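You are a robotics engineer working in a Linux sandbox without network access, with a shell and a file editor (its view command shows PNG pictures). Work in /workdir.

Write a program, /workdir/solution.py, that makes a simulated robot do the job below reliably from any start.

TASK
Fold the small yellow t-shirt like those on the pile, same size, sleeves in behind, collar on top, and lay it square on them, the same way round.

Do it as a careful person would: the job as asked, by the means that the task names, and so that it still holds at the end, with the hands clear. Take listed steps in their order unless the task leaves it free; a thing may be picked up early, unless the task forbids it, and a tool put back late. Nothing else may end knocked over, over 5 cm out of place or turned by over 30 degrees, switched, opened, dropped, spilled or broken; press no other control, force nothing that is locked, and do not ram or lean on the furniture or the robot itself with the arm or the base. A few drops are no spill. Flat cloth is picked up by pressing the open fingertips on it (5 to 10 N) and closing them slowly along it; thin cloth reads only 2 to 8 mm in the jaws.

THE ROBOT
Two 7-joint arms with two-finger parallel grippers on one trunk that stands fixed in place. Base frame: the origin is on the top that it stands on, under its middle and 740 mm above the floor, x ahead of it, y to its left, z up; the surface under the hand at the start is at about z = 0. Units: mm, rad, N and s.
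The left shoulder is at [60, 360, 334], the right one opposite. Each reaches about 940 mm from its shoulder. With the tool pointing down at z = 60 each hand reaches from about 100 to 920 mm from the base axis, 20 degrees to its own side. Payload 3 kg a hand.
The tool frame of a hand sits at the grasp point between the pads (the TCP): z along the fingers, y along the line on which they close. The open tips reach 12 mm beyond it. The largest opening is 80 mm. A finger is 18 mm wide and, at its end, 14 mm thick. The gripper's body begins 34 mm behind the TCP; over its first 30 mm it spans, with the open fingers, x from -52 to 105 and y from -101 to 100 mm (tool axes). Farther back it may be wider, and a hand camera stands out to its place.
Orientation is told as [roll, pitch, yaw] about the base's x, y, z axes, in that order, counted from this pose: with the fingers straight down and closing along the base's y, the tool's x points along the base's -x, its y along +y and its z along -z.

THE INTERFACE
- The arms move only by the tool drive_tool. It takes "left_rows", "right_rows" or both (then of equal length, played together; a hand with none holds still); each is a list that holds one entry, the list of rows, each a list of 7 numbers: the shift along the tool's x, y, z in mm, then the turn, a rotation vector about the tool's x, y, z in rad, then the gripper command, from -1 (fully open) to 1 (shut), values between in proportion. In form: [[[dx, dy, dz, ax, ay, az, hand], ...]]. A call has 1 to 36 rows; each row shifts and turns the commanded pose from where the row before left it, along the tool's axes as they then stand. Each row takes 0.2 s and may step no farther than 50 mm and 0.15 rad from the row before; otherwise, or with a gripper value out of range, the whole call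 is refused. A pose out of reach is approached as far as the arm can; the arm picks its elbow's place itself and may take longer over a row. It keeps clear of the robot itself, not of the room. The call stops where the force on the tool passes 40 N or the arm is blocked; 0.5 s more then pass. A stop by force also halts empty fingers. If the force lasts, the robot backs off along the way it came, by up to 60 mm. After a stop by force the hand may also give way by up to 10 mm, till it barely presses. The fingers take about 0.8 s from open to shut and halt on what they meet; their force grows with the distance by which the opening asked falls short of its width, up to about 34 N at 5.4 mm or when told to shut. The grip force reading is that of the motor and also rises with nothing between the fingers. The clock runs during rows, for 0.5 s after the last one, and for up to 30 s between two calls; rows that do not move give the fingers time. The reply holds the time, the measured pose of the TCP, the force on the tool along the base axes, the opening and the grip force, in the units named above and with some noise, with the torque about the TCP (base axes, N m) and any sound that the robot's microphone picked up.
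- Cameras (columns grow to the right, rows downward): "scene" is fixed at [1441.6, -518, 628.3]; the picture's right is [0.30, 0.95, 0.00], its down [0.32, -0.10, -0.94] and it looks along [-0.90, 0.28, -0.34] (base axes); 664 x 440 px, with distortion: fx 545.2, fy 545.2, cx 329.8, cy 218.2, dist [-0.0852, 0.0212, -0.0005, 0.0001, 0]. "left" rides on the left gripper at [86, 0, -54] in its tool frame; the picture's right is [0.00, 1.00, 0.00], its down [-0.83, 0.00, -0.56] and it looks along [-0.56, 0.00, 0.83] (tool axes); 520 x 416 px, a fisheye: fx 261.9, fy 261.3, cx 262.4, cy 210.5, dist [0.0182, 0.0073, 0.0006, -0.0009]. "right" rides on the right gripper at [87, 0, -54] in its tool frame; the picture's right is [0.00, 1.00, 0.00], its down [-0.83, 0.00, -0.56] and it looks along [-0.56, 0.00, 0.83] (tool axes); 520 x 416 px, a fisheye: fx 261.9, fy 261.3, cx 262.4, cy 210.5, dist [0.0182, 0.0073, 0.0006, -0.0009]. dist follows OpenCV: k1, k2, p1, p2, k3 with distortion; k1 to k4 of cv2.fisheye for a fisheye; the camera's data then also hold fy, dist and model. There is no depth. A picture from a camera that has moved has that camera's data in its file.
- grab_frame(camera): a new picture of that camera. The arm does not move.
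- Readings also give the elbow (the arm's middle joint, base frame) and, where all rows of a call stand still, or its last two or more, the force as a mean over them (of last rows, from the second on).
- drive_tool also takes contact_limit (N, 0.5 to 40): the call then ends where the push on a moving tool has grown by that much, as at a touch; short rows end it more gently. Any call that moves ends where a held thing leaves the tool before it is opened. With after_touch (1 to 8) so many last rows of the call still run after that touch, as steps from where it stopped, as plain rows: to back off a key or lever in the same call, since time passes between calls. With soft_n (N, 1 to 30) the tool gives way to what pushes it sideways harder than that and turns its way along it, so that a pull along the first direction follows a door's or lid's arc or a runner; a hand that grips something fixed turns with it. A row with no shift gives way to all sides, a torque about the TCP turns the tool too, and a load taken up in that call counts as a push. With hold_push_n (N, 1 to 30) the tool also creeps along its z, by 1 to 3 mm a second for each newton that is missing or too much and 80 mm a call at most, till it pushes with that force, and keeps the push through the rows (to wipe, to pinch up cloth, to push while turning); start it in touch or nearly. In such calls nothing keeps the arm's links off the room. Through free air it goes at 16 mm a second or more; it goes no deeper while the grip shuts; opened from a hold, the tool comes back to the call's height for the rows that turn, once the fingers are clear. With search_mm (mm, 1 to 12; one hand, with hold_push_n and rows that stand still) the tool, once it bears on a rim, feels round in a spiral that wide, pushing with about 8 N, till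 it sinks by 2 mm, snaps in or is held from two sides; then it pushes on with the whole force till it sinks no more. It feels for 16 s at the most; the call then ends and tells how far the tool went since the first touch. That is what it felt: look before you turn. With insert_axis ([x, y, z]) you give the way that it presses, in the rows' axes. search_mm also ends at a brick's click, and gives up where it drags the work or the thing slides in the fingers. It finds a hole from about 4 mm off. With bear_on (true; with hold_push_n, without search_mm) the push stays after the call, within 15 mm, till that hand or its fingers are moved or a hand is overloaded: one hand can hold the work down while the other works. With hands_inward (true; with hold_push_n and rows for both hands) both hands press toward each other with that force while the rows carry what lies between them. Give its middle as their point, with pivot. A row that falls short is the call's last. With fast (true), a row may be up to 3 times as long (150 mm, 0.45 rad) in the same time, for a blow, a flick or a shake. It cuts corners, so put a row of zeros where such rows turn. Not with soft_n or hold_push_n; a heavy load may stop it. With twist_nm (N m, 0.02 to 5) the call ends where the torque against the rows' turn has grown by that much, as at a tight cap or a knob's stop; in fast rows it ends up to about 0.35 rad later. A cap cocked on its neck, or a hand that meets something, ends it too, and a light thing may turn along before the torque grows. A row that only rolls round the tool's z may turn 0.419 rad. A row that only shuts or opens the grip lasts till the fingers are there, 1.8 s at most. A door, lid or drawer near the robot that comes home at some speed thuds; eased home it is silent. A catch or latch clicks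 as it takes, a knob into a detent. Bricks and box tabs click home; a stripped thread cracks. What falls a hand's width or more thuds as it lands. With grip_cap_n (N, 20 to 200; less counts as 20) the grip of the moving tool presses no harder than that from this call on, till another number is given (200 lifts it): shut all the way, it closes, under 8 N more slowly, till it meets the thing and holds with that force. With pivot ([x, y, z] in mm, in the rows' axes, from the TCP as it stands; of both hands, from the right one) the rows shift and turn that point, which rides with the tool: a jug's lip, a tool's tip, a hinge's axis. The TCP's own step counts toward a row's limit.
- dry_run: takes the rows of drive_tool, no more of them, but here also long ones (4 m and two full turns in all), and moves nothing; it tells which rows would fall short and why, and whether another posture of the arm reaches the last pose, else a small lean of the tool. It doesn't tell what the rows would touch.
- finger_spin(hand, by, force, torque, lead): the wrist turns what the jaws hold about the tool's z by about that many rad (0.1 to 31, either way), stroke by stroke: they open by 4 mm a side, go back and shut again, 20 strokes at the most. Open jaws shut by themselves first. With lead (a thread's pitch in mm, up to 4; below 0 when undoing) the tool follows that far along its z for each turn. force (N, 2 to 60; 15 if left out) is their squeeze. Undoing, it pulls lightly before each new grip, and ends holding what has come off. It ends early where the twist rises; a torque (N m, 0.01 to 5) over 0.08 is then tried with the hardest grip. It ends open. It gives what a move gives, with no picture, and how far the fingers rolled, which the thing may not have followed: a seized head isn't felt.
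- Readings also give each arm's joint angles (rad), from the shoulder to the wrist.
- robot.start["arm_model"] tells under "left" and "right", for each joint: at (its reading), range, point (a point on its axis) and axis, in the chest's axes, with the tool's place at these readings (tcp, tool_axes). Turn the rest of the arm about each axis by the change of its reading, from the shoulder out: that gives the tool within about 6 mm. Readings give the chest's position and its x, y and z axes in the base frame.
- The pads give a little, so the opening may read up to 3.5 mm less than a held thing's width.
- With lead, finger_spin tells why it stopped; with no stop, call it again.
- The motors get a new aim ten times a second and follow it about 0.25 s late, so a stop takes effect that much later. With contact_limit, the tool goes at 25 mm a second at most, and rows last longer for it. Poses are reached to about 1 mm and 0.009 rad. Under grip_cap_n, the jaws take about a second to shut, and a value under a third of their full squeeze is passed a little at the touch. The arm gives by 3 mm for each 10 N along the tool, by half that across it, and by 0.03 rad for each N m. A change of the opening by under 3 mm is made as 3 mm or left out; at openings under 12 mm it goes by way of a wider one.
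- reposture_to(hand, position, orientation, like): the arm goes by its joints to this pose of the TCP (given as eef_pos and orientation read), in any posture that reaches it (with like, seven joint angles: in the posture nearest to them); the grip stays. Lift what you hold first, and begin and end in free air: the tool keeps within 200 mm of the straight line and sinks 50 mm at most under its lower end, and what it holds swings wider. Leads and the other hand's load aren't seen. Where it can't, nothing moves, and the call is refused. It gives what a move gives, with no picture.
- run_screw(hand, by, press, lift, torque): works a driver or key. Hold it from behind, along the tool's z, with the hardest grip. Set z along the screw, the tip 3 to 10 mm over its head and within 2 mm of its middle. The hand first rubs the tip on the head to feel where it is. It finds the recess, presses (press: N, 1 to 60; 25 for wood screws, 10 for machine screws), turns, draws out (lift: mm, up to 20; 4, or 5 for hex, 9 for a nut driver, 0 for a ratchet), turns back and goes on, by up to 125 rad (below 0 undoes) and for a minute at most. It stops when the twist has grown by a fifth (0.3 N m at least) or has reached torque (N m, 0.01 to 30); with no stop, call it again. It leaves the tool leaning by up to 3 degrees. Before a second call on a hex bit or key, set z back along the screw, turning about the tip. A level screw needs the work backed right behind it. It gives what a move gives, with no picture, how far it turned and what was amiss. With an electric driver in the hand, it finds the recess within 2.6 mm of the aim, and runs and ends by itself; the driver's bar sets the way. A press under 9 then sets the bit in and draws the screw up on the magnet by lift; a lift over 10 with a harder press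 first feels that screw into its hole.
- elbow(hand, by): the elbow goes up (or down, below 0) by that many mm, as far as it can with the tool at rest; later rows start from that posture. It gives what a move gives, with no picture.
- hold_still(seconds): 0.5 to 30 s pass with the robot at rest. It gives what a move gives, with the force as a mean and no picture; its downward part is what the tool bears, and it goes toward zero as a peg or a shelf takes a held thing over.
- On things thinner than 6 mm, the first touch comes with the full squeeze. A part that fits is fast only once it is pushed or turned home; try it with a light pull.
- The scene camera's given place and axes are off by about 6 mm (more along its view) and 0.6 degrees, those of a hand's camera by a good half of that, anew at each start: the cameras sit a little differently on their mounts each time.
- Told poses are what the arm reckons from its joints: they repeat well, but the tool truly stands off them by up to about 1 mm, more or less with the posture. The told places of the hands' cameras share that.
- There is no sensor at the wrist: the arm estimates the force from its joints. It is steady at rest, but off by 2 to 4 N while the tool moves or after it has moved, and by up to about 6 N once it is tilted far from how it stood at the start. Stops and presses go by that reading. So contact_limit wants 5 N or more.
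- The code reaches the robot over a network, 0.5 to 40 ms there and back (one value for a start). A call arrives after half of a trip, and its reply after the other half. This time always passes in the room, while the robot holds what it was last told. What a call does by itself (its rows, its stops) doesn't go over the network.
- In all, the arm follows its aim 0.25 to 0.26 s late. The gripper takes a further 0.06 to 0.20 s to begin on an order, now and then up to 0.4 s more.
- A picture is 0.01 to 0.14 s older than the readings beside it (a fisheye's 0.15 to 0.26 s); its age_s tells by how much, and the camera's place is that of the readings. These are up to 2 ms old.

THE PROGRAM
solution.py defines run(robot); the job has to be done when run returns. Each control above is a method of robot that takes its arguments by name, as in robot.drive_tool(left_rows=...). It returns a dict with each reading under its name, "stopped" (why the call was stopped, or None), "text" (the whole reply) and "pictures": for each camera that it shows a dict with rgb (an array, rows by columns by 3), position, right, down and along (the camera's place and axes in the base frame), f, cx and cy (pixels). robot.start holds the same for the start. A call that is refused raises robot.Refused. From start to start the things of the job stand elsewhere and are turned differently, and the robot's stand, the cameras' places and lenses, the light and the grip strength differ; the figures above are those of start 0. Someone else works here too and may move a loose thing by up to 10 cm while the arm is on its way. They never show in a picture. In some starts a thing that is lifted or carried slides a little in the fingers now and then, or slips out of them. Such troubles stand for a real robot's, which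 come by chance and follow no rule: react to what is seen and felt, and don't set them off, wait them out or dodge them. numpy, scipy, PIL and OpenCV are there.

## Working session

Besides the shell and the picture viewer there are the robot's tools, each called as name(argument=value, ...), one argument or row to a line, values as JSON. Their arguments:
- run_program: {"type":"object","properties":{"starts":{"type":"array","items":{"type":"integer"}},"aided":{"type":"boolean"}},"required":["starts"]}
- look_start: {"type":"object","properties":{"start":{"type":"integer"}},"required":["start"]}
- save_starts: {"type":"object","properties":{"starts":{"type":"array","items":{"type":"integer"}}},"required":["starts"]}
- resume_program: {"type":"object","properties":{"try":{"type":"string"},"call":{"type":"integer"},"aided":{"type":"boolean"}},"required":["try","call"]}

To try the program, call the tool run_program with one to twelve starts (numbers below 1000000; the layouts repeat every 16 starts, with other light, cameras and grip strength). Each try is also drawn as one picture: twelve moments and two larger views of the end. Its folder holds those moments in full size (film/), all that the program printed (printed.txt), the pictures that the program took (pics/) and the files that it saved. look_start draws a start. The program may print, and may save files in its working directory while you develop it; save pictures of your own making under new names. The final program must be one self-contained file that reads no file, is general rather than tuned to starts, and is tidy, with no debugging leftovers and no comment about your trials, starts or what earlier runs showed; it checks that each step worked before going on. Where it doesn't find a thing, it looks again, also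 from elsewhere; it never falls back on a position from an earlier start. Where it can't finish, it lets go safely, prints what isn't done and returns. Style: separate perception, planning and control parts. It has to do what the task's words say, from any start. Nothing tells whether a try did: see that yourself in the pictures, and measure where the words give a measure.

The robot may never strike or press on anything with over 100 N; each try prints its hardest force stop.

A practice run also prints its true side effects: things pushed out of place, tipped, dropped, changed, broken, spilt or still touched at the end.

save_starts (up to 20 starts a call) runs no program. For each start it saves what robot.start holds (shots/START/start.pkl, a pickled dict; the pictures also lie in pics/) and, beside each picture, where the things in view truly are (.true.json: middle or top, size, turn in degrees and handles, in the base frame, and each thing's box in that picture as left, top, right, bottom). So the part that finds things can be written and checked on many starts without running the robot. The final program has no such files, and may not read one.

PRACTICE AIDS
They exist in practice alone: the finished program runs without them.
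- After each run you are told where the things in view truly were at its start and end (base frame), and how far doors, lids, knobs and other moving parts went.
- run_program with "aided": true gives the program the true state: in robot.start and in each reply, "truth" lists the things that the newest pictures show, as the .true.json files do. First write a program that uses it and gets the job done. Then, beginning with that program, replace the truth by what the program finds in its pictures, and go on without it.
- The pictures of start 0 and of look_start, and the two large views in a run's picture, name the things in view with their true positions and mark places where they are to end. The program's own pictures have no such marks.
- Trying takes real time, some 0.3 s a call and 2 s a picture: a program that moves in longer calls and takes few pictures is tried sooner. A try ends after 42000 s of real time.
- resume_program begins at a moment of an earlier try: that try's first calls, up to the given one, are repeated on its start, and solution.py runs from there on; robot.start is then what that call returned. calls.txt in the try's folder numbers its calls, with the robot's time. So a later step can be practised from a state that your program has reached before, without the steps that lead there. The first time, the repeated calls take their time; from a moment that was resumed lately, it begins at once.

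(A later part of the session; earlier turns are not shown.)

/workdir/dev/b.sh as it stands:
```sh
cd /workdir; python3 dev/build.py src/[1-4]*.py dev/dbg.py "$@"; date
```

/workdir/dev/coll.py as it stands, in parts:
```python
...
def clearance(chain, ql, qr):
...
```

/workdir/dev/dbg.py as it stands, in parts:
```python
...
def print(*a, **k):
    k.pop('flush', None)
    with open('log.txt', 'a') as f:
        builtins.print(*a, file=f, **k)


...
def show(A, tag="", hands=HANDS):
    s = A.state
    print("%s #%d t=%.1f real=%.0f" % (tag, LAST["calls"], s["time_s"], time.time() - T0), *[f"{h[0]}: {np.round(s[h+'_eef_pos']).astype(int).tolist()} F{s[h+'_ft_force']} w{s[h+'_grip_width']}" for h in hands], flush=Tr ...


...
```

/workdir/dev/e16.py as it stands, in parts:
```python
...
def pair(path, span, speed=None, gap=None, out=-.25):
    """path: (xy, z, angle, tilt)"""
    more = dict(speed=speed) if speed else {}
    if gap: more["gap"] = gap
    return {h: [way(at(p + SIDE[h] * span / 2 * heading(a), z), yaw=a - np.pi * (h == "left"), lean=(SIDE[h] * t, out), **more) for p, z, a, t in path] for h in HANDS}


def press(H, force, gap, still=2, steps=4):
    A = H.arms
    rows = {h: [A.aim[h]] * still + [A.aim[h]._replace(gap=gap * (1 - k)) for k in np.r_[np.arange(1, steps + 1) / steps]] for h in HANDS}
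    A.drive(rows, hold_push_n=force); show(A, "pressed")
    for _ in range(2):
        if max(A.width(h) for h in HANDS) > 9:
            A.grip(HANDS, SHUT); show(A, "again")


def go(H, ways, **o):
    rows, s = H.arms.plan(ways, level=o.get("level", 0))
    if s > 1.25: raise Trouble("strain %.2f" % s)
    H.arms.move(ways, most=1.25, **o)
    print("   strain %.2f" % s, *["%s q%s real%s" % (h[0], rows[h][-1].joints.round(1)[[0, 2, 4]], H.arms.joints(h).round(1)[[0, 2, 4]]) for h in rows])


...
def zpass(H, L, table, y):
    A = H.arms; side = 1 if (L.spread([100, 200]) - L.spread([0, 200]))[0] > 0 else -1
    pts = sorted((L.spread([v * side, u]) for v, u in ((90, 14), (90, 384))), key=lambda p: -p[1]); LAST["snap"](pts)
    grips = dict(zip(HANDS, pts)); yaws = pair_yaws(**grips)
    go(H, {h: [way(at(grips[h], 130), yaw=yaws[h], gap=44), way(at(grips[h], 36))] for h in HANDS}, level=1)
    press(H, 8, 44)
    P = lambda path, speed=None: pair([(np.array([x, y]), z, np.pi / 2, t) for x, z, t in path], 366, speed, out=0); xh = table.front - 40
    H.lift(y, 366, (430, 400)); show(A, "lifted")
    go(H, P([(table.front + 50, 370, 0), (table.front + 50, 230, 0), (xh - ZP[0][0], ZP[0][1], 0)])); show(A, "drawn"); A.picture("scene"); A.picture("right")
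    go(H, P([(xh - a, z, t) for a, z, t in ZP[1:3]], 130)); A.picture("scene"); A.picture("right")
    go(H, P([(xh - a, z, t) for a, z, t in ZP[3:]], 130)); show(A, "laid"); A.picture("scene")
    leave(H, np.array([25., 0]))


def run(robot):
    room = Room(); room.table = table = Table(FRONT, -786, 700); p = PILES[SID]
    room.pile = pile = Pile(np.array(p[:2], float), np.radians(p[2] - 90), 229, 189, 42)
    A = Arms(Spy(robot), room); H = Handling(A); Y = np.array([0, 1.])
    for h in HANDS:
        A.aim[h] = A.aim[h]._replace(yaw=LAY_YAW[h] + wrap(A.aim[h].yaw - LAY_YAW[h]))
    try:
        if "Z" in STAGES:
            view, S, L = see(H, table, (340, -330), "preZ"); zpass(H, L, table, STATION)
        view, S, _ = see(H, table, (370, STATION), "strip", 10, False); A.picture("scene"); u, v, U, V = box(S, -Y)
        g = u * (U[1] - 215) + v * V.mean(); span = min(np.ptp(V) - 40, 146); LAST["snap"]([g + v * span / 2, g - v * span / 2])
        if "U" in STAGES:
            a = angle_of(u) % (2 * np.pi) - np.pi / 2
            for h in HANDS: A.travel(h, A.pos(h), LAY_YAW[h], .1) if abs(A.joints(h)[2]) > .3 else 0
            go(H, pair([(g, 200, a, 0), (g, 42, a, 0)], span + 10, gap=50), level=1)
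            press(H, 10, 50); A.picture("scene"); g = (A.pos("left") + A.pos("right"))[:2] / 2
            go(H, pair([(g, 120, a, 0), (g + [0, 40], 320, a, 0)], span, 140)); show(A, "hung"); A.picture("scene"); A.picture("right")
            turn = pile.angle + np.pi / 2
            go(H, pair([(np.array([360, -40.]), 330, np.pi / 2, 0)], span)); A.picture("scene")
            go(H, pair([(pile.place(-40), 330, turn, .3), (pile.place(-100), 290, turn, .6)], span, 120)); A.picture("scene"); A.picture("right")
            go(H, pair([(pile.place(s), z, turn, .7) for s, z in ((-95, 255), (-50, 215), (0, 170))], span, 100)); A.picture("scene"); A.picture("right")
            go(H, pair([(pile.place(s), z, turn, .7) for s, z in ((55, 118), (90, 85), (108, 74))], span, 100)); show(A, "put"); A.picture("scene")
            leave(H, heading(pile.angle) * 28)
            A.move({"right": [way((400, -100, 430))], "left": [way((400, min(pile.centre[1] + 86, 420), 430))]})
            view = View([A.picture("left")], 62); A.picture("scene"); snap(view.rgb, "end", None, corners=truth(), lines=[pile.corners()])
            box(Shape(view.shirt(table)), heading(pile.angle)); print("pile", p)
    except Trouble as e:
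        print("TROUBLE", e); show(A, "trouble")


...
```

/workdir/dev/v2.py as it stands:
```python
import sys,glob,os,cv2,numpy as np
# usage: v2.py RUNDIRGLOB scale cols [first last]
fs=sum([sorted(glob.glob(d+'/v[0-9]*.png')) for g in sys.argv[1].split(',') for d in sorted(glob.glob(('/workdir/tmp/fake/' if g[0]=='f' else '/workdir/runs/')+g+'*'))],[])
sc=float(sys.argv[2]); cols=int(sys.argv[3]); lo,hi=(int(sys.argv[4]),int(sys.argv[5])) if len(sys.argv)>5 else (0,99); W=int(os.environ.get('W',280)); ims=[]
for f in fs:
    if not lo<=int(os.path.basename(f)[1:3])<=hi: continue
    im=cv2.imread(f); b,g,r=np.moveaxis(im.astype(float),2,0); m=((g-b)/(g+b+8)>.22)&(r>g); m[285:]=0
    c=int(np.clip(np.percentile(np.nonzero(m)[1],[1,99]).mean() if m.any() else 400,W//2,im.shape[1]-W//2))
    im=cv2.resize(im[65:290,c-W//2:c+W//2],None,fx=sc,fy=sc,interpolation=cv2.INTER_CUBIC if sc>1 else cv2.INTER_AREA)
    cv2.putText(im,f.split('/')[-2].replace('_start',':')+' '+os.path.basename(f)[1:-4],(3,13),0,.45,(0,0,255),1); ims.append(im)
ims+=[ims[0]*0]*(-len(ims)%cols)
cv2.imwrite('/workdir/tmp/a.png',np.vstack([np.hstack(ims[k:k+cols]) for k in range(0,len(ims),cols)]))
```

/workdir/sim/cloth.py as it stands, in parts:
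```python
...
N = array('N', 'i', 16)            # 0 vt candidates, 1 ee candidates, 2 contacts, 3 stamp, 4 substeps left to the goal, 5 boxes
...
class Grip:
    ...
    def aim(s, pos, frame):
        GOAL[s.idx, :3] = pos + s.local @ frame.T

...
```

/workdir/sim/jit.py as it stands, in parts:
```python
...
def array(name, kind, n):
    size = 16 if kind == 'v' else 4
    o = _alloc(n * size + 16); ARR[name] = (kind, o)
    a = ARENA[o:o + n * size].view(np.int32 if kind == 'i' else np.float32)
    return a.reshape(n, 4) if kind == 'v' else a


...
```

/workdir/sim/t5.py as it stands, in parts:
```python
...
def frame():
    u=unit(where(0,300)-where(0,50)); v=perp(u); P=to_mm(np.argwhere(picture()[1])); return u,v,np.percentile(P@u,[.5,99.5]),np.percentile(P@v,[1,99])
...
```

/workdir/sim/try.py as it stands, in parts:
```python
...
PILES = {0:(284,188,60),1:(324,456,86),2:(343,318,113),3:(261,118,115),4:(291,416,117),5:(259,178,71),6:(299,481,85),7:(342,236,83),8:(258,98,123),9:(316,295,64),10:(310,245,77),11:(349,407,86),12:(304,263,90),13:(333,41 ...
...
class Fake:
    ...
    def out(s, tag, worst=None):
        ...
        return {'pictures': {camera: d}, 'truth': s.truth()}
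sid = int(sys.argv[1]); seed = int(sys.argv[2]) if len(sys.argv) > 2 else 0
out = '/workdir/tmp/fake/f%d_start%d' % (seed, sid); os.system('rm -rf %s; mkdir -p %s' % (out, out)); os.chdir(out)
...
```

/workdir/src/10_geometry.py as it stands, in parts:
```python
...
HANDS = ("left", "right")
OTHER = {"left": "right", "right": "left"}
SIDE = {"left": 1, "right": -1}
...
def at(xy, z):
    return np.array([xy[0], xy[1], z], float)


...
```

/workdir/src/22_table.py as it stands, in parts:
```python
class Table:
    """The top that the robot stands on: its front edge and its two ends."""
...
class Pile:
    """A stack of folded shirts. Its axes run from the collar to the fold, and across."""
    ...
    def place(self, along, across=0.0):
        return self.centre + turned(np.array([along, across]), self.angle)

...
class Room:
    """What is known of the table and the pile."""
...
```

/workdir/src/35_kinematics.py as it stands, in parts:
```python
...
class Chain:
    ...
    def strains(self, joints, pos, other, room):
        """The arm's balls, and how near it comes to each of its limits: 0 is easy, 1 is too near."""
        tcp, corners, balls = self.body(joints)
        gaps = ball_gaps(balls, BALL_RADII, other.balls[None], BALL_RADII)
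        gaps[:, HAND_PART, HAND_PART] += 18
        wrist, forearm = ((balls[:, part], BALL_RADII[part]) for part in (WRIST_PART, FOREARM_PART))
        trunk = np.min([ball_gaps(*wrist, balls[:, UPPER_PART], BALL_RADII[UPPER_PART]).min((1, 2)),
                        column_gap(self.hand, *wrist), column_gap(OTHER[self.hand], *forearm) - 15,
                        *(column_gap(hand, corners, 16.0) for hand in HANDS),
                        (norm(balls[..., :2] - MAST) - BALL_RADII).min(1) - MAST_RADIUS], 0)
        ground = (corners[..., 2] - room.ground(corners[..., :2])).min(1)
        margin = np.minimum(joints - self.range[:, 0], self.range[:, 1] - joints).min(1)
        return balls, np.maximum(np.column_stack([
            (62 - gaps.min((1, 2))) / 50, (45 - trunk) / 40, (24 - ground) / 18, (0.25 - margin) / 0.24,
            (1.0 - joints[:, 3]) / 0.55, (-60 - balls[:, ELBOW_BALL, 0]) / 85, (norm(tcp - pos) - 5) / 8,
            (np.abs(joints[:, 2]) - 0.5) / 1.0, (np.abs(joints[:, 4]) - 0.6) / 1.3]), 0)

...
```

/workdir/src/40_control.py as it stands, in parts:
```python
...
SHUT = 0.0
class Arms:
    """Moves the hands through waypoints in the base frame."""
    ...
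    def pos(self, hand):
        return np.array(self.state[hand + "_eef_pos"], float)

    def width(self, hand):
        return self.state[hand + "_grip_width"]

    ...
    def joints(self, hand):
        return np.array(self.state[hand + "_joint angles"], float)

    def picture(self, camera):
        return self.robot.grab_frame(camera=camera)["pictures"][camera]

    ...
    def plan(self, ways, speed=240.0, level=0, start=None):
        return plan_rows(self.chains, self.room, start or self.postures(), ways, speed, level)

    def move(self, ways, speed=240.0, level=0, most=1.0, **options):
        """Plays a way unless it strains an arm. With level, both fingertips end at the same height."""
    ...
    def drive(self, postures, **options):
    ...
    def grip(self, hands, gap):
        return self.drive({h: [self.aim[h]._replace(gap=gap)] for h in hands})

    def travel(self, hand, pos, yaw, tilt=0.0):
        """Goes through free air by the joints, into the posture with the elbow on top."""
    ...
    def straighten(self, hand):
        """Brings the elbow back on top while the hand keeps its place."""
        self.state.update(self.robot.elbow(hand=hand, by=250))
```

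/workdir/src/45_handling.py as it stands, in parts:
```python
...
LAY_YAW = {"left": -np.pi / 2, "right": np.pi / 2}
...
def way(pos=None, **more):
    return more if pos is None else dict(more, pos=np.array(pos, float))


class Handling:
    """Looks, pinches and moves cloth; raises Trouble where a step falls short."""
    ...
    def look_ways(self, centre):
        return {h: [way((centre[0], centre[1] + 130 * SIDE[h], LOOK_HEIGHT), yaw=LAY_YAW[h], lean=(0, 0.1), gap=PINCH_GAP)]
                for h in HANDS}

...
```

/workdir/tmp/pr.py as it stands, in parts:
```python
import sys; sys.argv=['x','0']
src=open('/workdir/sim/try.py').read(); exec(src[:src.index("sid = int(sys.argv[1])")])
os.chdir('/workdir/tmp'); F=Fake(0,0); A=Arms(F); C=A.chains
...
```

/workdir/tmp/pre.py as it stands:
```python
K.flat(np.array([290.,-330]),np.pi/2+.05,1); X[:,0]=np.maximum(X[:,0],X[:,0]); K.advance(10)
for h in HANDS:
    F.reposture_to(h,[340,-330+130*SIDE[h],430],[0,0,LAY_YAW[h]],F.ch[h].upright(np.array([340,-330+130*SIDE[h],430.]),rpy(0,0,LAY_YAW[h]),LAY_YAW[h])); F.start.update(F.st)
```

```bash
cd /workdir; sed -i 's/np.pi\/2+.05,1)/-np.pi\/2+.05,1)/' tmp/pre.py; python3 - <<'EOF'
p='/workdir/dev/e16.py'; s=open(p).read()
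s=s.replace('''            go(H, pair([(pile.place(-40), 330, turn, .3), (pile.place(-100), 290, turn, .6)], span, 120));''','''            go(H, pair([(pile.place(-30), 340, turn, .3)], span, 160))
            for h in HANDS:
                if abs(A.joints(h)[2]) > .35: A.straighten(h)
            go(H, pair([(pile.place(-100), 290, turn, .5)], span, 120));''')
open(p,'w').write(s)
EOF
bash dev/b.sh dev/e16.py; cd sim; time LAYERS=1 python3 try.py 12 0 "exec(open('/workdir/tmp/pre.py').read())"; cat /workdir/tmp/fake/f0_start12/log.txt | cut -c1-200 | tail -22; cd ..; W=400 python3 dev/v2.py f0_start12 1 3
```

```text
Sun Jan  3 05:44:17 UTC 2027
call 1 reposture [ 340 -200  430] [ 521. -205.  339.] ['clear -64 Llink7-Rfore']
calls 31 time 43 real 4
   truth [[434, -116, 2], [125, -131, 2], [56, -441, 2], [531, -417, -11]] neck [300, -526, 2] open 0 top 2.0000009536743164
   strain 0.32 l q[ 1. -0.  0.] real[ 1. -0.  0.] r q[-0.2 -0.1  0.4] real[-0.2 -0.1  0.4]
pressed #4 t=10.7 real=1 l: [371, -133, 16] F[0.6, 0.3, -0.4] w4.0 r: [389, -502, 16] F[-0.2, 0.6, -0.6] w4.0
lifted #5 t=13.1 real=1 l: [430, -102, 400] F[0.1, 0.2, 0.2] w4.0 r: [430, -468, 400] F[0.3, 0.0, -0.5] w4.0
   strain 0.57 l q[ 1.2  0.  -0. ] real[ 1.2  0.  -0. ] r q[-0.2 -0.3 -0.2] real[-0.2 -0.3 -0.2]
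drawn #6 t=16.8 real=2 l: [261, -102, 190] F[0.5, 0.2, -0.2] w4.0 r: [261, -468, 190] F[-0.1, 0.7, 0.4] w4.0
   strain 0.06 l q[ 0.9 -0.   0.4] real[ 0.9 -0.   0.4] r q[-0.1 -0.2 -0.1] real[-0.1 -0.2 -0.1]
   strain 0.00 l q[ 0.7 -0.   0.4] real[ 0.7 -0.   0.4] r q[-0.1 -0.1 -0.1] real[-0.1 -0.1 -0.1]
laid #12 t=20.4 real=2 l: [476, -102, 28] F[-0.1, 0.1, -0.0] w4.0 r: [476, -468, 28] F[-0.3, 0.7, 0.3] w4.0
   strain 0.00 l q[ 0.8 -0.1  0.3] real[ 0.8 -0.1  0.3] r q[-0.1 -0.1 -0.1] real[-0.1 -0.1 -0.1]
   box 388.0 170.0 full 401.0 177.0 angle -90.1 centre [ 391. -291.]
   truth [[424, -88, 2], [352, -93, 2], [424, -403, 2], [327, -402, 6]] neck [411, -486, 2] open 0 top 20.45556640625
   strain 0.23 l q[ 1.4 -0.2 -0.2] real[ 1.4 -0.2 -0.2] r q[ 0.5 -0.3  0.3] real[ 0.5 -0.3  0.3]
pressed #20 t=31.5 real=3 l: [327, -270, 19] F[1.8, 0.2, -0.3] w8.0 r: [453, -271, 19] F[-2.0, 0.0, 0.7] w8.0
   strain 0.26 l q[ 2.  -0.8 -0.7] real[ 2.  -0.8 -0.7] r q[ 0.6 -0.3  0. ] real[ 0.6 -0.3  0. ]
hung #22 t=34.4 real=3 l: [325, -230, 320] F[2.2, 0.2, 0.9] w8.0 r: [455, -231, 320] F[-2.0, 0.1, -0.1] w8.0
   strain 0.32 l q[ 1.8 -0.8 -0.8] real[ 1.8 -0.8 -0.8] r q[0.5 0.1 0.3] real[0.5 0.1 0.3]
   strain 0.32 l q[ 1.2 -0.7 -0.6] real[ 1.2 -0.7 -0.6] r q[0.7 0.4 0.4] real[0.7 0.4 0.4]
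   ~ elbow left t 41.65999999999937 [0.1, -1.1, -0.0, 2.9, 0.0, 1.5, -1.4]
   ~ elbow right t 43.15999999999937 [1.1, 0.1, 0.0, 2.0, 0.4, 1.0, -0.7]
TROUBLE strain 1.30
trouble #29 t=43.2 real=4 l: [274, 328, 340] F[0.0, -1.9, -0.6] w8.0 r: [274, 198, 340] F[0.3, 1.3, 0.6] w8.0
real	0m4.883s
user	0m4.807s
sys	0m0.157s
```

View /workdir/tmp/a.png

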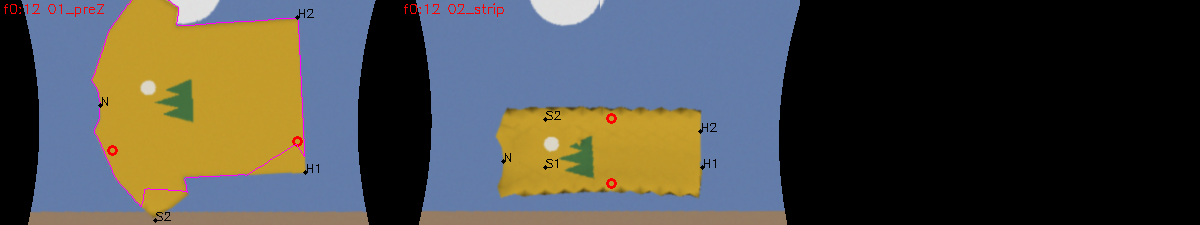

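```bash
cd /workdir; cat > tmp/pt.py <<'EOF'
import sys; ARGS=sys.argv; sys.argv=['x','0']
src=open('/workdir/sim/try.py').read(); exec(src[:src.index("sid = int(sys.argv[1])")])
os.chdir('/workdir/tmp'); Fake.tick=lambda s,p,g: None; say=lambda *a: None
F=Fake(0,0); room=Room(); room.table=Table(514,-780,700); A=Arms(F,room); H=Handling(A); N='gap trunk ground limit stretch wall miss q3 q5'.split()
def report(ways,level=0,do=True):
    rows,s=A.plan(ways,level=level)
    S=np.array([[A.chains[h].strains(r.joints[None],r.pos,o,room)[1][0] for r,o in zip(rows[h],rows[OTHER[h]])] for h in HANDS]); j,i,k=np.unravel_index(S.argmax(),S.shape)
    c=min(clearance(A.chains,a.joints,b.joints) for a,b in zip(*rows.values()))
    if do: A.move(ways,level=level,most=99)
    return '%s%-4s@%2d/%2d %.1f c%-3d'%('lr'[j],N[k][:4],i,len(S[0]),s,c[0])
def setpile(k):
    p=PILES[k]; room.pile=Pile(np.array(p[:2],float),np.radians(p[2]-90),229,189,42); room.table.front=465 if k in (6,15) else 514; return room.pile
leans=lambda: ' '.join('%s%s'%(h[0],np.round(A.aim[h].lean*[SIDE[h],1],1)) for h in HANDS)
EOF
cat > tmp/pw.py <<'EOF'
exec(open('/workdir/tmp/pt.py').read())
for k in sorted(PILES,key=lambda k:PILES[k][1]):
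    pile=setpile(k); turn=pile.angle+np.pi/2; span=134; out=[]
    for h in HANDS: A.travel(h,H.look_ways((370,-285))[h][0]['pos'],LAY_YAW[h],.1)
    g=np.array([room.table.front-125,-275.]); a=np.pi
    out.append(report(pair([(g,200,a,0),(g,40,a,0),(g,20,a,0)],span+10),1))
    out.append(report(pair([(g+[0,40],320,a,0),(np.array([390,-40.]),330,np.pi/2,0.2),(pile.place(20),340,turn,.6)],span)))
    for h in HANDS: A.straighten(h)
    out.append(report(pair([(pile.place(-100),290,turn,.8),(pile.place(-95),255,turn,.8)],span,120))+leans())
    out.append(report(pair([(pile.place(s),z,turn,.7) for s,z in ((-50,215),(0,170),(55,118),(90,85),(108,74))],span,100))+leans())
    builtins.print('%2d'%k,PILES[k],' | '.join(out),flush=True)
EOF
python3 tmp/pw.py
```

```text
 8 (258, 98, 123) rwall@ 0/20 0.4 c49  | lq3  @20/27 0.3 c38  | lwall@ 0/ 8 0.3 c58 l[0.7 0.3] r[ 0.6 -0.5] | llimi@ 0/17 0.3 c51 l[ 0.5 -0. ] r[ 0.7 -0.7]
 3 (261, 118, 115) rwall@ 0/20 0.4 c49  | lq3  @20/26 0.3 c38  | lwall@ 0/11 0.6 c57 l[0.6 0.2] r[ 0.6 -0.6] | llimi@ 4/18 0.4 c55 l[ 0.5 -0.1] r[ 0.7 -0.6]
 5 (259, 178, 71) rwall@ 0/20 0.4 c49  | lq3  @23/27 0.3 c38  | ltrun@ 5/ 8 0.3 c49 l[ 0.9 -0.2] r[ 0.5 -0.3] | rq5  @ 0/17 0.2 c54 l[ 0.7 -0.3] r[ 0.1 -0.2]
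 0 (284, 188, 60) rwall@ 0/20 0.4 c49  | lq3  @24/27 0.3 c38  | rq5  @ 6/ 8 0.2 c53 l[ 0.8 -0.3] r[ 0.5 -0.3] | rq5  @ 0/17 0.2 c55 l[ 0.7 -0.2] r[ 0.1 -0.3]
14 (313, 217, 83) rwall@ 0/20 0.4 c49  | lq3  @23/27 0.3 c38  | lwall@ 1/ 8 0.2 c58 l[ 0.8 -0.2] r[ 0.6 -0.2] | rq5  @ 0/17 0.1 c60 l[ 0.7 -0.4] r[ 0.5 -0.2]
 7 (342, 236, 83) rwall@ 0/20 0.4 c49  | lq3  @24/27 0.3 c38  | rq5  @ 3/ 8 0.2 c61 l[ 0.8 -0.3] r[ 0.6 -0.2] | rq5  @ 0/17 0.1 c61 l[ 0.7 -0.4] r[ 0.6 -0.2]
10 (310, 245, 77) rwall@ 0/20 0.4 c49  | lq3  @24/28 0.3 c38  | lwall@ 0/ 8 0.4 c54 l[ 0.8 -0.3] r[ 0.6 -0.2] | rq5  @ 5/17 0.1 c61 l[ 0.6 -0.5] r[ 0.6 -0.1]
12 (304, 263, 90) rwall@ 0/20 0.4 c49  | lq3  @23/28 0.3 c38  | lwall@ 0/ 9 0.5 c57 l[ 1.  -0.2] r[ 0.6 -0.3] | rq5  @ 0/17 0.1 c61 l[ 0.7 -0.4] r[ 0.5 -0.2]
 9 (316, 295, 64) rwall@ 0/20 0.4 c49  | lq3  @28/29 0.3 c38  | lgap @ 0/11 0.7 c38 l[ 0.8 -0.3] r[ 0.8 -0.2] | rq5  @ 0/17 0.3 c54 l[ 0.7 -0.3] r[ 0.3 -0.3]
 2 (343, 318, 113) rwall@ 0/20 0.4 c49  | lq3  @28/29 0.3 c38  | lwall@ 0/ 9 0.5 c61 l[ 0.9 -0.2] r[ 0.8 -0.4] | rstre@16/17 0.1 c63 l[ 0.7 -0.2] r[ 0.3 -0.5]
11 (349, 407, 86) rwall@ 0/20 0.4 c49  | lq3  @30/31 0.4 c38  | lgap @ 0/ 9 0.6 c40 l[ 0.7 -0.4] r[ 0.7 -0.2] | rq5  @ 0/17 0.1 c62 l[ 0.7 -0.3] r[ 0.4 -0.4]
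 4 (291, 416, 117) rwall@ 0/20 0.4 c49  | rstre@31/32 0.8 c38  | lgap @ 0/ 9 0.8 c32 l[ 1.  -0.3] r[ 0.8 -0.3] | rstre@13/17 0.1 c63 l[ 0.7 -0.2] r[-0.1 -0.5]
13 (333, 419, 66) rwall@ 0/20 0.4 c49  | lq3  @31/32 0.5 c38  | lgap @ 0/ 9 0.7 c34 l[ 0.6 -0.5] r[ 1.  -0.1] | rq5  @ 0/17 0.2 c61 l[ 0.7 -0.5] r[ 0.6 -0.2]
 1 (324, 456, 86) rwall@ 0/20 0.4 c49  | lq3  @31/32 0.5 c38  | rq5  @ 5/ 8 0.3 c56 l[ 0.7 -0.4] r[ 0.9 -0.2] | rq5  @ 0/17 0.1 c62 l[ 0.7 -0.2] r[ 0.4 -0.5]
 6 (299, 481, 85) rwall@ 0/20 0.4 c53  | lq3  @32/33 0.5 c49  | rtrun@ 6/10 0.5 c49 l[ 0.8 -0.3] r[ 1.1 -0.3] | rq5  @ 0/17 0.3 c61 l[ 0.7 -0.2] r[ 0.3 -0.5]
15 (238, 542, 98) rwall@ 0/20 0.4 c53  | rstre@35/36 0.8 c49  | rtrun@14/16 0.7 c32 l[ 0.9 -0.1] r[ 1.3 -0.8] | rstre@22/23 0.7 c42 l[ 0.7 -0.2] r[-0.1 -0.8]
```

```bash
cd /workdir; sed -i 's/(np.abs(joints\[:, 4\]) - 0.6) \/ 1.3/(np.abs(joints[:, 4]) - 1.0) \/ 1.2/' src/35_kinematics.py; python3 - <<'EOF'
p='/workdir/dev/e16.py'; s=open(p).read()
s=s.replace('''            go(H, pair([(np.array([360, -40.]), 330, np.pi / 2, 0)], span)); A.picture("scene")
            go(H, pair([(pile.place(-30), 340, turn, .3)], span, 160))''','''            go(H, pair([(np.array([390, -40.]), 330, np.pi / 2, 0.2)], span)); A.picture("scene")
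            go(H, pair([(pile.place(20), 340, turn, .6)], span, 200))''').replace('(pile.place(-100), 290, turn, .5)','(pile.place(-100), 290, turn, .75)')
open(p,'w').write(s)
EOF
bash dev/b.sh dev/e16.py; cd sim; time LAYERS=1 python3 try.py 12 0 "exec(open('/workdir/tmp/pre.py').read())"; cat /workdir/tmp/fake/f0_start12/log.txt | cut -c1-200 | tail -12; sed -n '80,90p' /workdir/runs/016_start12/calls.txt | cut -c1-150
```

```text
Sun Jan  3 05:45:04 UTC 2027
call 1 reposture [ 340 -200  430] [ 521. -205.  339.] ['clear -64 Llink7-Rfore']
calls 42 time 52 real 5
hung #22 t=34.4 real=3 l: [325, -230, 320] F[2.2, 0.2, 0.9] w8.0 r: [455, -231, 320] F[-2.0, 0.1, -0.1] w8.0
   strain 0.35 l q[ 1.7 -0.9 -0.9] real[ 1.7 -0.9 -0.9] r q[ 0.6 -0.   0.3] real[ 0.6 -0.   0.3]
   strain 0.35 l q[ 1.2 -0.8 -0.6] real[ 1.2 -0.8 -0.6] r q[0.8 0.1 0.6] real[0.8 0.1 0.6]
   ~ elbow left t 41.25999999999938 [0.1, -0.8, -0.0, 2.7, -0.0, 1.4, -1.4]
   strain 0.59 l q[ 0.1 -0.1  0.1] real[ 0.1 -0.1  0.1] r q[0.9 0.3 0.9] real[0.9 0.3 0.9]
   strain 0.06 l q[ 0.1 -0.2  0.2] real[ 0.1 -0.2  0.2] r q[0.8 0.2 0.8] real[0.8 0.2 0.8]
   strain 0.05 l q[ 0.1 -0.2  0.3] real[ 0.1 -0.2  0.3] r q[0.8 0.1 0.7] real[0.8 0.1 0.7]
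put #35 t=48.1 real=5 l: [412, 328, 74] F[-1.1, -2.6, 0.4] w8.0 r: [412, 198, 74] F[-0.0, 1.3, -0.4] w8.0
   strain 0.01 l q[ 0.1 -0.2  0.3] real[ 0.1 -0.2  0.3] r q[ 0.9 -0.   0.5] real[ 0.9 -0.   0.5]
   truth [[271, 203, 48], [270, 385, 2], [310, 266, 48], [313, 316, 52]] neck [229, 235, 44] open 0 top 82.55339050292969
   box 211.0 209.0 full 218.0 222.0 angle 3.2 centre [333. 282.]
pile (304, 263, 90)
80 132.7 s grab_frame
81 137.6 s drive_tool
82 141.9 s drive_tool
83 141.9 s grab_frame
84 141.9 s grab_frame
real	0m6.392s
user	0m6.249s
sys	0m0.185s
```

resume_program(
  try="016_start12",
  call=84,
  aided=true,
)

```text
start 12: the program ran to its end; ended at 149 s after 5 calls; force stops 3, the hardest at 48 N; side effects: child tee is still touched; picture: runs/021_start12/film.png
truly, at the start (base frame, mm): small yellow t-shirt middle [258.0, 17.0, 22.0], its own corners (two of the hem, then the upper outer ends) [[305.0, 46.0, 3.0], [255.0, 11.0, 2.0], [218.0, 74.0, 1.0], [316.0, -92.0, 2.0]], the middle of its top edge [217.0, -24.0, 2.0], 22% lying open; folded white t-shirt middle [304.0, 263.0, 31.0], turned 90.0 degrees; folded red t-shirt middle [294.0, 272.0, 10.0], turned 87.0 degrees
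truly, at the end (base frame, mm): small yellow t-shirt middle [264.0, -344.0, 5.0], its own corners (two of the hem, then the upper outer ends) [[366.0, -114.0, 2.0], [208.0, -129.0, 7.0], [308.0, -459.0, 16.0], [447.0, -452.0, 6.0]], the middle of its top edge [219.0, -540.0, 2.0], 69% lying open; folded white t-shirt middle [304.0, 268.0, 31.0], turned 92.0 degrees; folded red t-shirt middle [293.0, 274.0, 10.0], turned 89.0 degrees
```

```bash
cd /workdir; cat runs/021_start12/log.txt | cut -c1-250; cat runs/021_start12/printed.txt | tail; tail -8 runs/021_start12/calls.txt; ls runs/021_start12
```

```text
   truth [[366, -113, 2], [208, -128, 7], [308, -459, 15], [447, -452, 6]] neck [216, -538, 6] open 0.68 top 26.0
   strain 0.36 l q[ 0.8  0.2 -0.3] real[ 0.8  0.2 -0.3] r q[-0.1 -0.3  0.9] real[-0.2 -0.3  0.9]
pressed #4 t=148.0 real=2638 l: [311, -134, 14] F[-2.0, 0.3, 8.2] w0.0 r: [331, -494, 16] F[-4.3, 0.4, 24.3] w1.3
   !! #5 stopped in row 1 (right hand): the force on the tool passed its limit at 48 N (the readings are from after the stop); th [311.7, -134.3, 15.3] [331.4, -495.0, 17.2]
TROUBLE a move fell short: stopped in row 1 (right hand): the force on the tool passed its limit at 48 N (the readings are from after the stop); the commanded pose is now the measured one
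trouble #5 t=148.6 real=2662 l: [312, -134, 15] F[-0.5, -0.5, 0.1] w0.0 r: [331, -495, 17] F[-1.4, -2.5, 2.4] w1.3
82 141.9 s drive_tool
83 141.9 s grab_frame
84 141.9 s grab_frame
85 141.9 s grab_frame
86 141.9 s grab_frame
87 144.8 s drive_tool
88 148.0 s drive_tool
89 148.6 s drive_tool
calls.txt
film
film.png
log.txt
pics
printed.txt
solution.py
v01_preZ.png
```

```bash
cd /workdir; ls runs/021_start12/film runs/021_start12/pics; tail -12 runs/020_start12/calls.txt | head -0; grep -n "" runs/019_start12/calls.txt | tail -6; sed -n '106,112p' runs/020_start12/calls.txt;  grep -n "" runs/018_start12/calls.txt | tail -12; cat runs/018_start12/log.txt | cut -c1-200; cat runs/021_start12/printed.txt; python3 dev/v2.py 021 2 1
```

```text
runs/021_start12/film:
00_0s.png
01_11s.png
02_23s.png
03_34s.png
04_49s.png
05_61s.png
06_76s.png
07_89s.png
08_103s.png
09_120s.png
10_138s.png
11_149s.png

runs/021_start12/pics:
105_right.json
105_right.png
106_left.json
106_left.png
107_right.json
107_right.png
105:105 181.7 s grab_frame
106:106 181.7 s grab_frame
107:107 181.7 s grab_frame
108:108 186.5 s drive_tool
109:109 196.8 s drive_tool
110:110 201.0 s drive_tool
106 181.7 s grab_frame
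107 181.7 s grab_frame
108 186.6 s drive_tool
109 194.1 s drive_tool
110 196.8 s drive_tool
111 196.8 s grab_frame
112 196.8 s grab_frame
105:105 181.7 s grab_frame
106:106 181.7 s grab_frame
107:107 181.7 s grab_frame
108:108 186.6 s drive_tool
109:109 190.3 s drive_tool
110:110 194.0 s drive_tool
111:111 194.0 s grab_frame
112:112 195.7 s drive_tool
113:113 199.3 s drive_tool
114:114 199.3 s grab_frame
115:115 199.4 s grab_frame
116:116 204.6 s drive_tool
   box 417.0 173.0 full 428.0 175.0 angle 92.7 centre [ 296. -337.]
   truth [[239, -128, 8], [338, -126, 12], [352, -454, 18], [327, -464, 7]] neck [333, -547, 2] open 0.51 top 37.0
   strain 0.35
   !! #4 stopped in row 9 (right hand): the held thing left the tool; the commanded pose is now the measured one [214.0, -146.9, 17.2] [351.3, -137.6, 19.4]
pressed #4 t=190.3 real=1709 l: [214, -147, 17] F[-0.1, -0.5, 2.6] w5.9 r: [351, -138, 19] F[-1.2, -1.7, 0.2] w5.1
      ["left joints allow a turn about the tool's z of: [5.76, -1.222]", "right joints allow a turn about the tool's z of: [5.236, -1.745]", 'stops so far: 2, the hardest at 40 N', 'stopped in row 9 (
   strain 0.47
dragged #5 t=194.0 real=1760 l: [306, 82, 39] F[-0.7, -0.3, -1.2] w3.4 r: [437, 48, 39] F[-0.6, -0.4, -1.4] w3.6
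   strain 0.23
   box 382.0 175.0 full 408.0 180.0 angle 72.6 centre [ 313. -128.]
   truth [[342, 98, 8], [418, 82, 26], [325, -237, 19], [298, -237, 7]] neck [274, -317, 2] open 0.52 top 35.0
   strain 1.15
   !! short #11 {'left': ([191.0, -267.0, 40.0], [196.0, -250.0, 109.0], [1.4, 0.5, -0.0, 1.9, 0.2, 0.7, 0.9]), 'right': ([334.0, -311.0, 40.0], [339.0, -295.0, 106.0], [0.8, 0.2, -0.7, 2.6, 0.4, 1.2,
       ["left hand out of reach, approached as far as the arm can: row 19 (row 19: the arm would meet the robot's body; short by 3.0 mm and 0.017 rad)", "left joints allow a turn about the tool's z of
```

View /workdir/runs/021_start12/film.png

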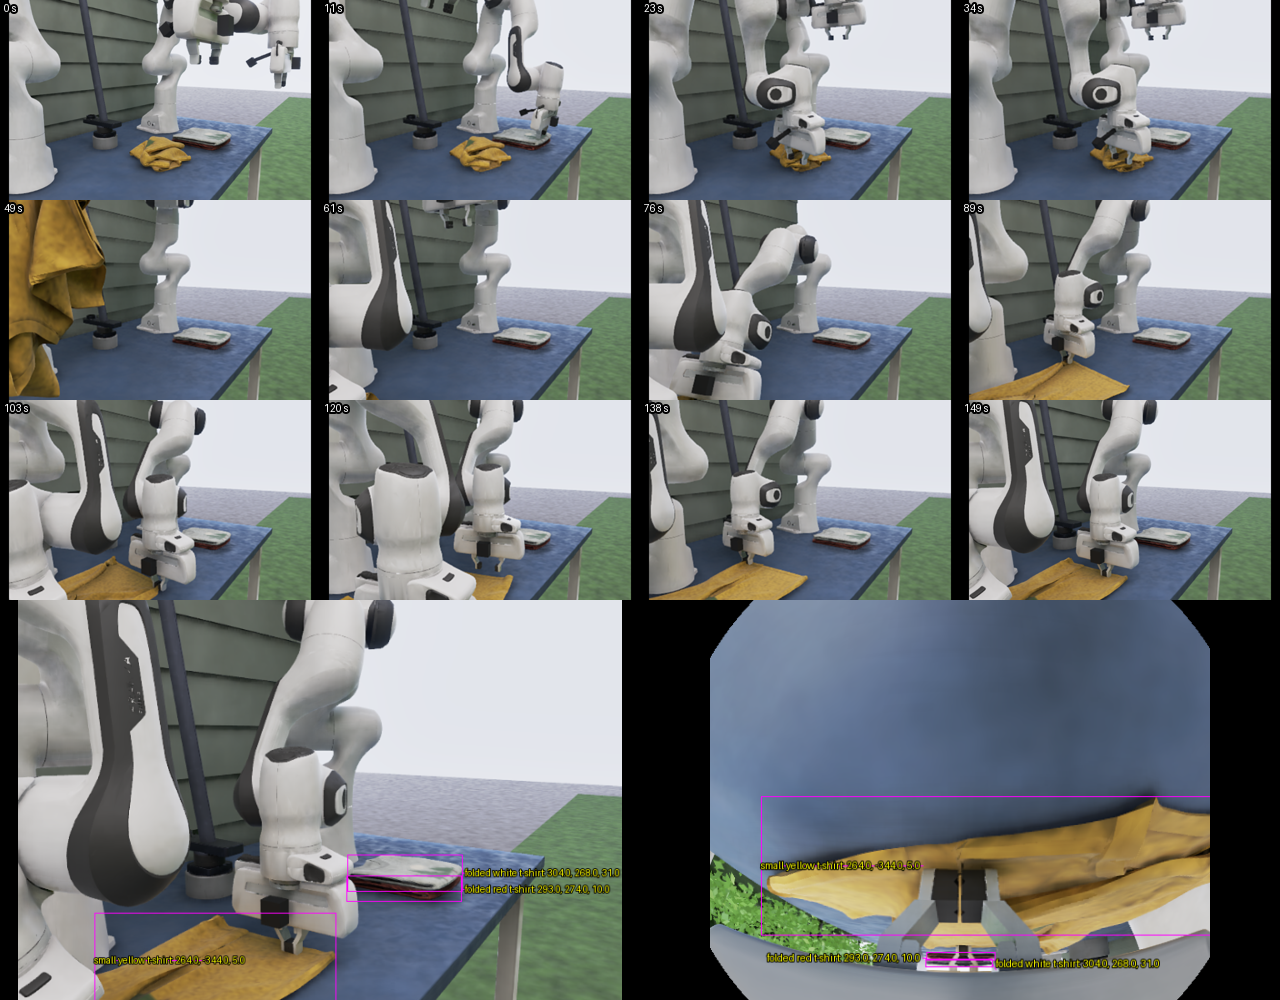

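```bash
cd /workdir; python3 - <<'EOF'
p='/workdir/dev/e16.py'; s=open(p).read()
a=s.index('def press('); b=s.index('def go(')
s=s[:a]+'''def press(H, force, gap, deeper=1.0):
    A = H.arms
    for hand in HANDS:
        aim = A.aim[hand]; axis = aim.frame[:, 2]
        A.drive({hand: [aim._replace(pos=aim.pos + axis * d) for d in np.arange(5, (aim.pos[2] - 6) / -axis[2], 5)]}, contact_limit=force)
    show(A, "touched")
    A.drive({h: [A.aim[h]._replace(pos=A.aim[h].pos - [0, 0, deeper], gap=g) for g in (gap, SHUT)] for h in HANDS}); show(A, "closed")
    for _ in range(2):
        if max(A.width(h) for h in HANDS) > 9:
            A.grip(HANDS, SHUT); show(A, "again")


'''+s[b:]
s=s.replace('press(H, 8, 44)','press(H, 6, 44)').replace('press(H, 10, 50)','press(H, 7, 50, 1.5)').replace('way(at(grips[h], 36))','way(at(grips[h], 32))')
open(p,'w').write(s)
EOF
bash dev/b.sh dev/e16.py; cd sim; time LAYERS=1 python3 try.py 12 0 "exec(open('/workdir/tmp/pre.py').read())"; cat /workdir/tmp/fake/f0_start12/log.txt | cut -c1-200 | grep -v strain
```

```text
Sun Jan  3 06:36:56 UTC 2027
call 1 reposture [ 340 -200  430] [ 521. -205.  339.] ['clear -64 Llink7-Rfore']
calls 46 time 53 real 5
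   truth [[434, -116, 2], [125, -131, 2], [56, -441, 2], [531, -417, -11]] neck [300, -526, 2] open 0 top 2.0000009536743164
touched #5 t=10.0 real=1 l: [371, -133, 16] F[-0.6, 0.1, 0.2] w44.0 r: [389, -501, 16] F[0.2, 0.3, 0.0] w44.0
closed #6 t=11.2 real=1 l: [371, -133, 15] F[0.5, 0.2, -0.2] w4.0 r: [389, -501, 15] F[-0.1, 0.7, 0.4] w4.0
lifted #7 t=13.6 real=1 l: [430, -102, 400] F[-0.7, -0.2, 0.2] w4.0 r: [430, -468, 400] F[-0.1, -0.8, -0.0] w4.0
drawn #8 t=17.3 real=2 l: [261, -102, 190] F[0.7, -0.6, -0.2] w4.0 r: [261, -468, 190] F[0.3, 0.6, -0.7] w4.0
laid #14 t=20.9 real=2 l: [476, -102, 28] F[0.1, -0.6, -0.0] w4.0 r: [476, -468, 28] F[-0.1, -0.2, 0.2] w4.0
   box 394.0 170.0 full 408.0 176.0 angle -89.5 centre [ 393. -294.]
   truth [[419, -89, 3], [351, -94, 2], [422, -405, 2], [330, -398, 6]] neck [419, -486, 8] open 0 top 22.840354919433594
touched #23 t=31.8 real=3 l: [329, -277, 19] F[-0.7, -0.5, 0.3] w50.0 r: [449, -276, 19] F[-0.6, -0.2, 0.8] w50.0
closed #24 t=33.0 real=3 l: [329, -277, 18] F[2.8, 0.3, -0.5] w8.0 r: [449, -276, 18] F[-2.4, -0.4, -0.2] w8.0
hung #26 t=35.9 real=3 l: [323, -237, 320] F[3.6, 0.3, 1.6] w8.0 r: [454, -236, 320] F[-3.1, 0.7, 0.7] w8.0
   ~ elbow left t 42.7399999999993 [0.1, -0.8, -0.0, 2.7, -0.0, 1.4, -1.4]
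put #39 t=49.6 real=5 l: [412, 328, 74] F[-0.9, -4.2, -0.6] w8.0 r: [412, 198, 74] F[0.1, 3.4, -0.7] w8.0
   truth [[269, 238, 47], [273, 296, 47], [284, 326, 53], [266, 251, 44]] neck [219, 261, 48] open 0 top 74.17842102050781
   box 214.0 193.0 full 220.0 209.0 angle -7.4 centre [327. 277.]
pile (304, 263, 90)
real	0m5.925s
user	0m5.914s
sys	0m0.174s
```

resume_program(
  try="016_start12",
  call=84,
  aided=true,
)

```text
start 12: the program ran to its end; ended at 207 s after 46 calls; force stops 1, the hardest at 49 N; side effects: none; picture: runs/022_start12/film.png
truly, at the start (base frame, mm): small yellow t-shirt middle [258.0, 17.0, 22.0], its own corners (two of the hem, then the upper outer ends) [[305.0, 46.0, 3.0], [255.0, 11.0, 2.0], [218.0, 74.0, 1.0], [316.0, -92.0, 2.0]], the middle of its top edge [217.0, -24.0, 2.0], 22% lying open; folded white t-shirt middle [304.0, 263.0, 31.0], turned 90.0 degrees; folded red t-shirt middle [294.0, 272.0, 10.0], turned 87.0 degrees
truly, at the end (base frame, mm): small yellow t-shirt middle [311.0, 263.0, 55.0], its own corners (two of the hem, then the upper outer ends) [[247.0, 177.0, 43.0], [229.0, 357.0, 52.0], [233.0, 273.0, 43.0], [244.0, 236.0, 51.0]], the middle of its top edge [191.0, 289.0, 44.0], 33% lying open; folded white t-shirt middle [304.0, 268.0, 31.0], turned 92.0 degrees; folded red t-shirt middle [293.0, 274.0, 10.0], turned 89.0 degrees
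```

```bash
cd /workdir; cat runs/022_start12/log.txt | cut -c1-200; ls runs/022_start12/pics | grep png | tr '\n' ' '; W=500 python3 dev/v2.py 022 1.0 3
```

```text
   truth [[366, -113, 2], [208, -128, 7], [308, -459, 15], [447, -452, 6]] neck [216, -538, 6] open 0.68 top 26.0
   strain 0.53 l q[ 0.8  0.2 -0.3] real[ 0.8  0.2 -0.3] r q[-0.2 -0.3  0.9] real[-0.1 -0.3  0.9]
touched #5 t=148.2 real=31 l: [311, -133, 15] F[-0.6, 0.9, 0.9] w44.5 r: [331, -496, 17] F[1.8, -1.8, 1.3] w44.3
   !! #6 stopped in row 1 (right hand): the force on the tool passed its limit at 49 N (the readings are from after the stop); th [311.4, -133.3, 15.6] [331.1, -496.6, 16.7]
closed #6 t=148.8 real=37 l: [311, -133, 16] F[-0.5, -0.6, 0.0] w44.5 r: [331, -497, 17] F[-1.9, 0.7, 3.7] w44.1
again #7 t=150.7 real=62 l: [311, -134, 16] F[-0.7, -0.7, 0.4] w3.4 r: [331, -496, 17] F[-2.0, -0.9, 2.1] w3.4
lifted #8 t=153.4 real=104 l: [430, -101, 400] F[-0.9, -0.7, -0.7] w3.4 r: [430, -468, 400] F[-0.8, 0.9, -2.4] w3.4
   strain 0.56 l q[ 0.7  0.4 -0.1] real[ 0.7  0.4 -0.1] r q[-0.1 -0.3 -0.2] real[-0.1 -0.3 -0.2]
drawn #9 t=157.2 real=154 l: [260, -103, 190] F[0.0, -1.0, -0.7] w3.4 r: [261, -468, 189] F[0.6, -2.1, 0.2] w3.4
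   strain 0.04 l q[0.5 0.4 0.2] real[0.5 0.4 0.2] r q[ 0.  -0.3 -0.1] real[ 0.  -0.3 -0.1]
   strain 0.00 l q[0.5 0.3 0.2] real[0.5 0.3 0.2] r q[ 0.  -0.2 -0. ] real[-0.  -0.2 -0. ]
laid #15 t=160.9 real=211 l: [476, -102, 28] F[-0.6, -2.2, 1.0] w3.4 r: [476, -468, 27] F[-1.3, -1.3, 0.0] w3.4
   strain 0.00 l q[0.5 0.2 0.1] real[0.5 0.3 0.1] r q[ 0.  -0.2 -0. ] real[-0.  -0.2 -0. ]
   box 409.0 165.0 full 423.0 169.0 angle -89.2 centre [ 393. -295.]
   truth [[429, -88, 8], [375, -85, 2], [471, -408, 1], [384, -428, 10]] neck [378, -508, 2] open 0.5 top 28.0
   strain 0.21 l q[ 1.3 -0.1 -0.2] real[ 1.3 -0.1 -0.2] r q[ 0.6 -0.4  0.3] real[ 0.6 -0.3  0.3]
touched #25 t=176.1 real=280 l: [332, -285, 19] F[-1.0, -0.2, 0.7] w50.4 r: [452, -283, 19] F[0.4, -0.3, 1.2] w50.4
closed #26 t=181.8 real=367 l: [331, -286, 19] F[-0.9, -0.6, 3.9] w6.5 r: [452, -283, 19] F[-1.6, -3.3, 6.2] w7.0
   strain 0.13 l q[ 1.9 -0.6 -0.8] real[ 1.8 -0.6 -0.8] r q[ 0.6 -0.4 -0. ] real[ 0.6 -0.4 -0. ]
hung #28 t=184.8 real=414 l: [329, -245, 320] F[-1.2, 0.2, -3.5] w6.3 r: [454, -243, 319] F[0.2, -0.6, -0.2] w6.8
   strain 0.27 l q[ 1.6 -0.8 -0.6] real[ 1.7 -0.8 -0.6] r q[ 0.6 -0.1  0.3] real[ 0.6 -0.1  0.3]
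   strain 0.32 l q[ 1.1 -0.8 -0.6] real[ 1.1 -0.8 -0.6] r q[0.9 0.1 0.6] real[0.8 0.1 0.6]
   ~ elbow left t 192.8 [0.3, -0.8, -0.2, 2.7, -0.1, 1.4, -1.3]
   strain 0.49 l q[ 0.4 -0.3  0. ] real[ 0.4 -0.3  0. ] r q[0.9 0.2 1. ] real[0.9 0.2 1. ]
   strain 0.12 l q[ 0.4 -0.5  0.2] real[ 0.4 -0.4  0.2] r q[0.9 0.2 0.8] real[0.9 0.1 0.8]
   strain 0.04 l q[ 0.4 -0.4  0.4] real[ 0.3 -0.4  0.4] r q[0.8 0.1 0.8] real[0.8 0.1 0.7]
put #41 t=200.6 real=654 l: [412, 325, 74] F[-0.9, -1.9, 2.9] w4.8 r: [412, 200, 73] F[-1.6, -2.6, -0.1] w4.9
   strain 0.05 l q[ 0.4 -0.4  0.3] real[ 0.4 -0.4  0.3] r q[0.9 0.  0.6] real[0.9 0.  0.6]
   truth [[247, 177, 43], [229, 357, 52], [233, 273, 43], [244, 236, 51]] neck [191, 289, 44] open 0.33 top 80.0
   box 224.0 202.0 full 231.0 227.0 angle -2.4 centre [310. 264.]
pile (304, 263, 90)
106_right.png 107_left.png 108_right.png 117_scene.png 118_right.png 120_scene.png 121_right.png 123_scene.png 126_left.png 127_right.png 128_scene.png 135_scene.png 137_scene.png 138_right.png 140_scene.png 144_scene.png 145_right.png 147_scene.png 148_right.png 150_scene.png 153_left.png 154_scene.png 
```

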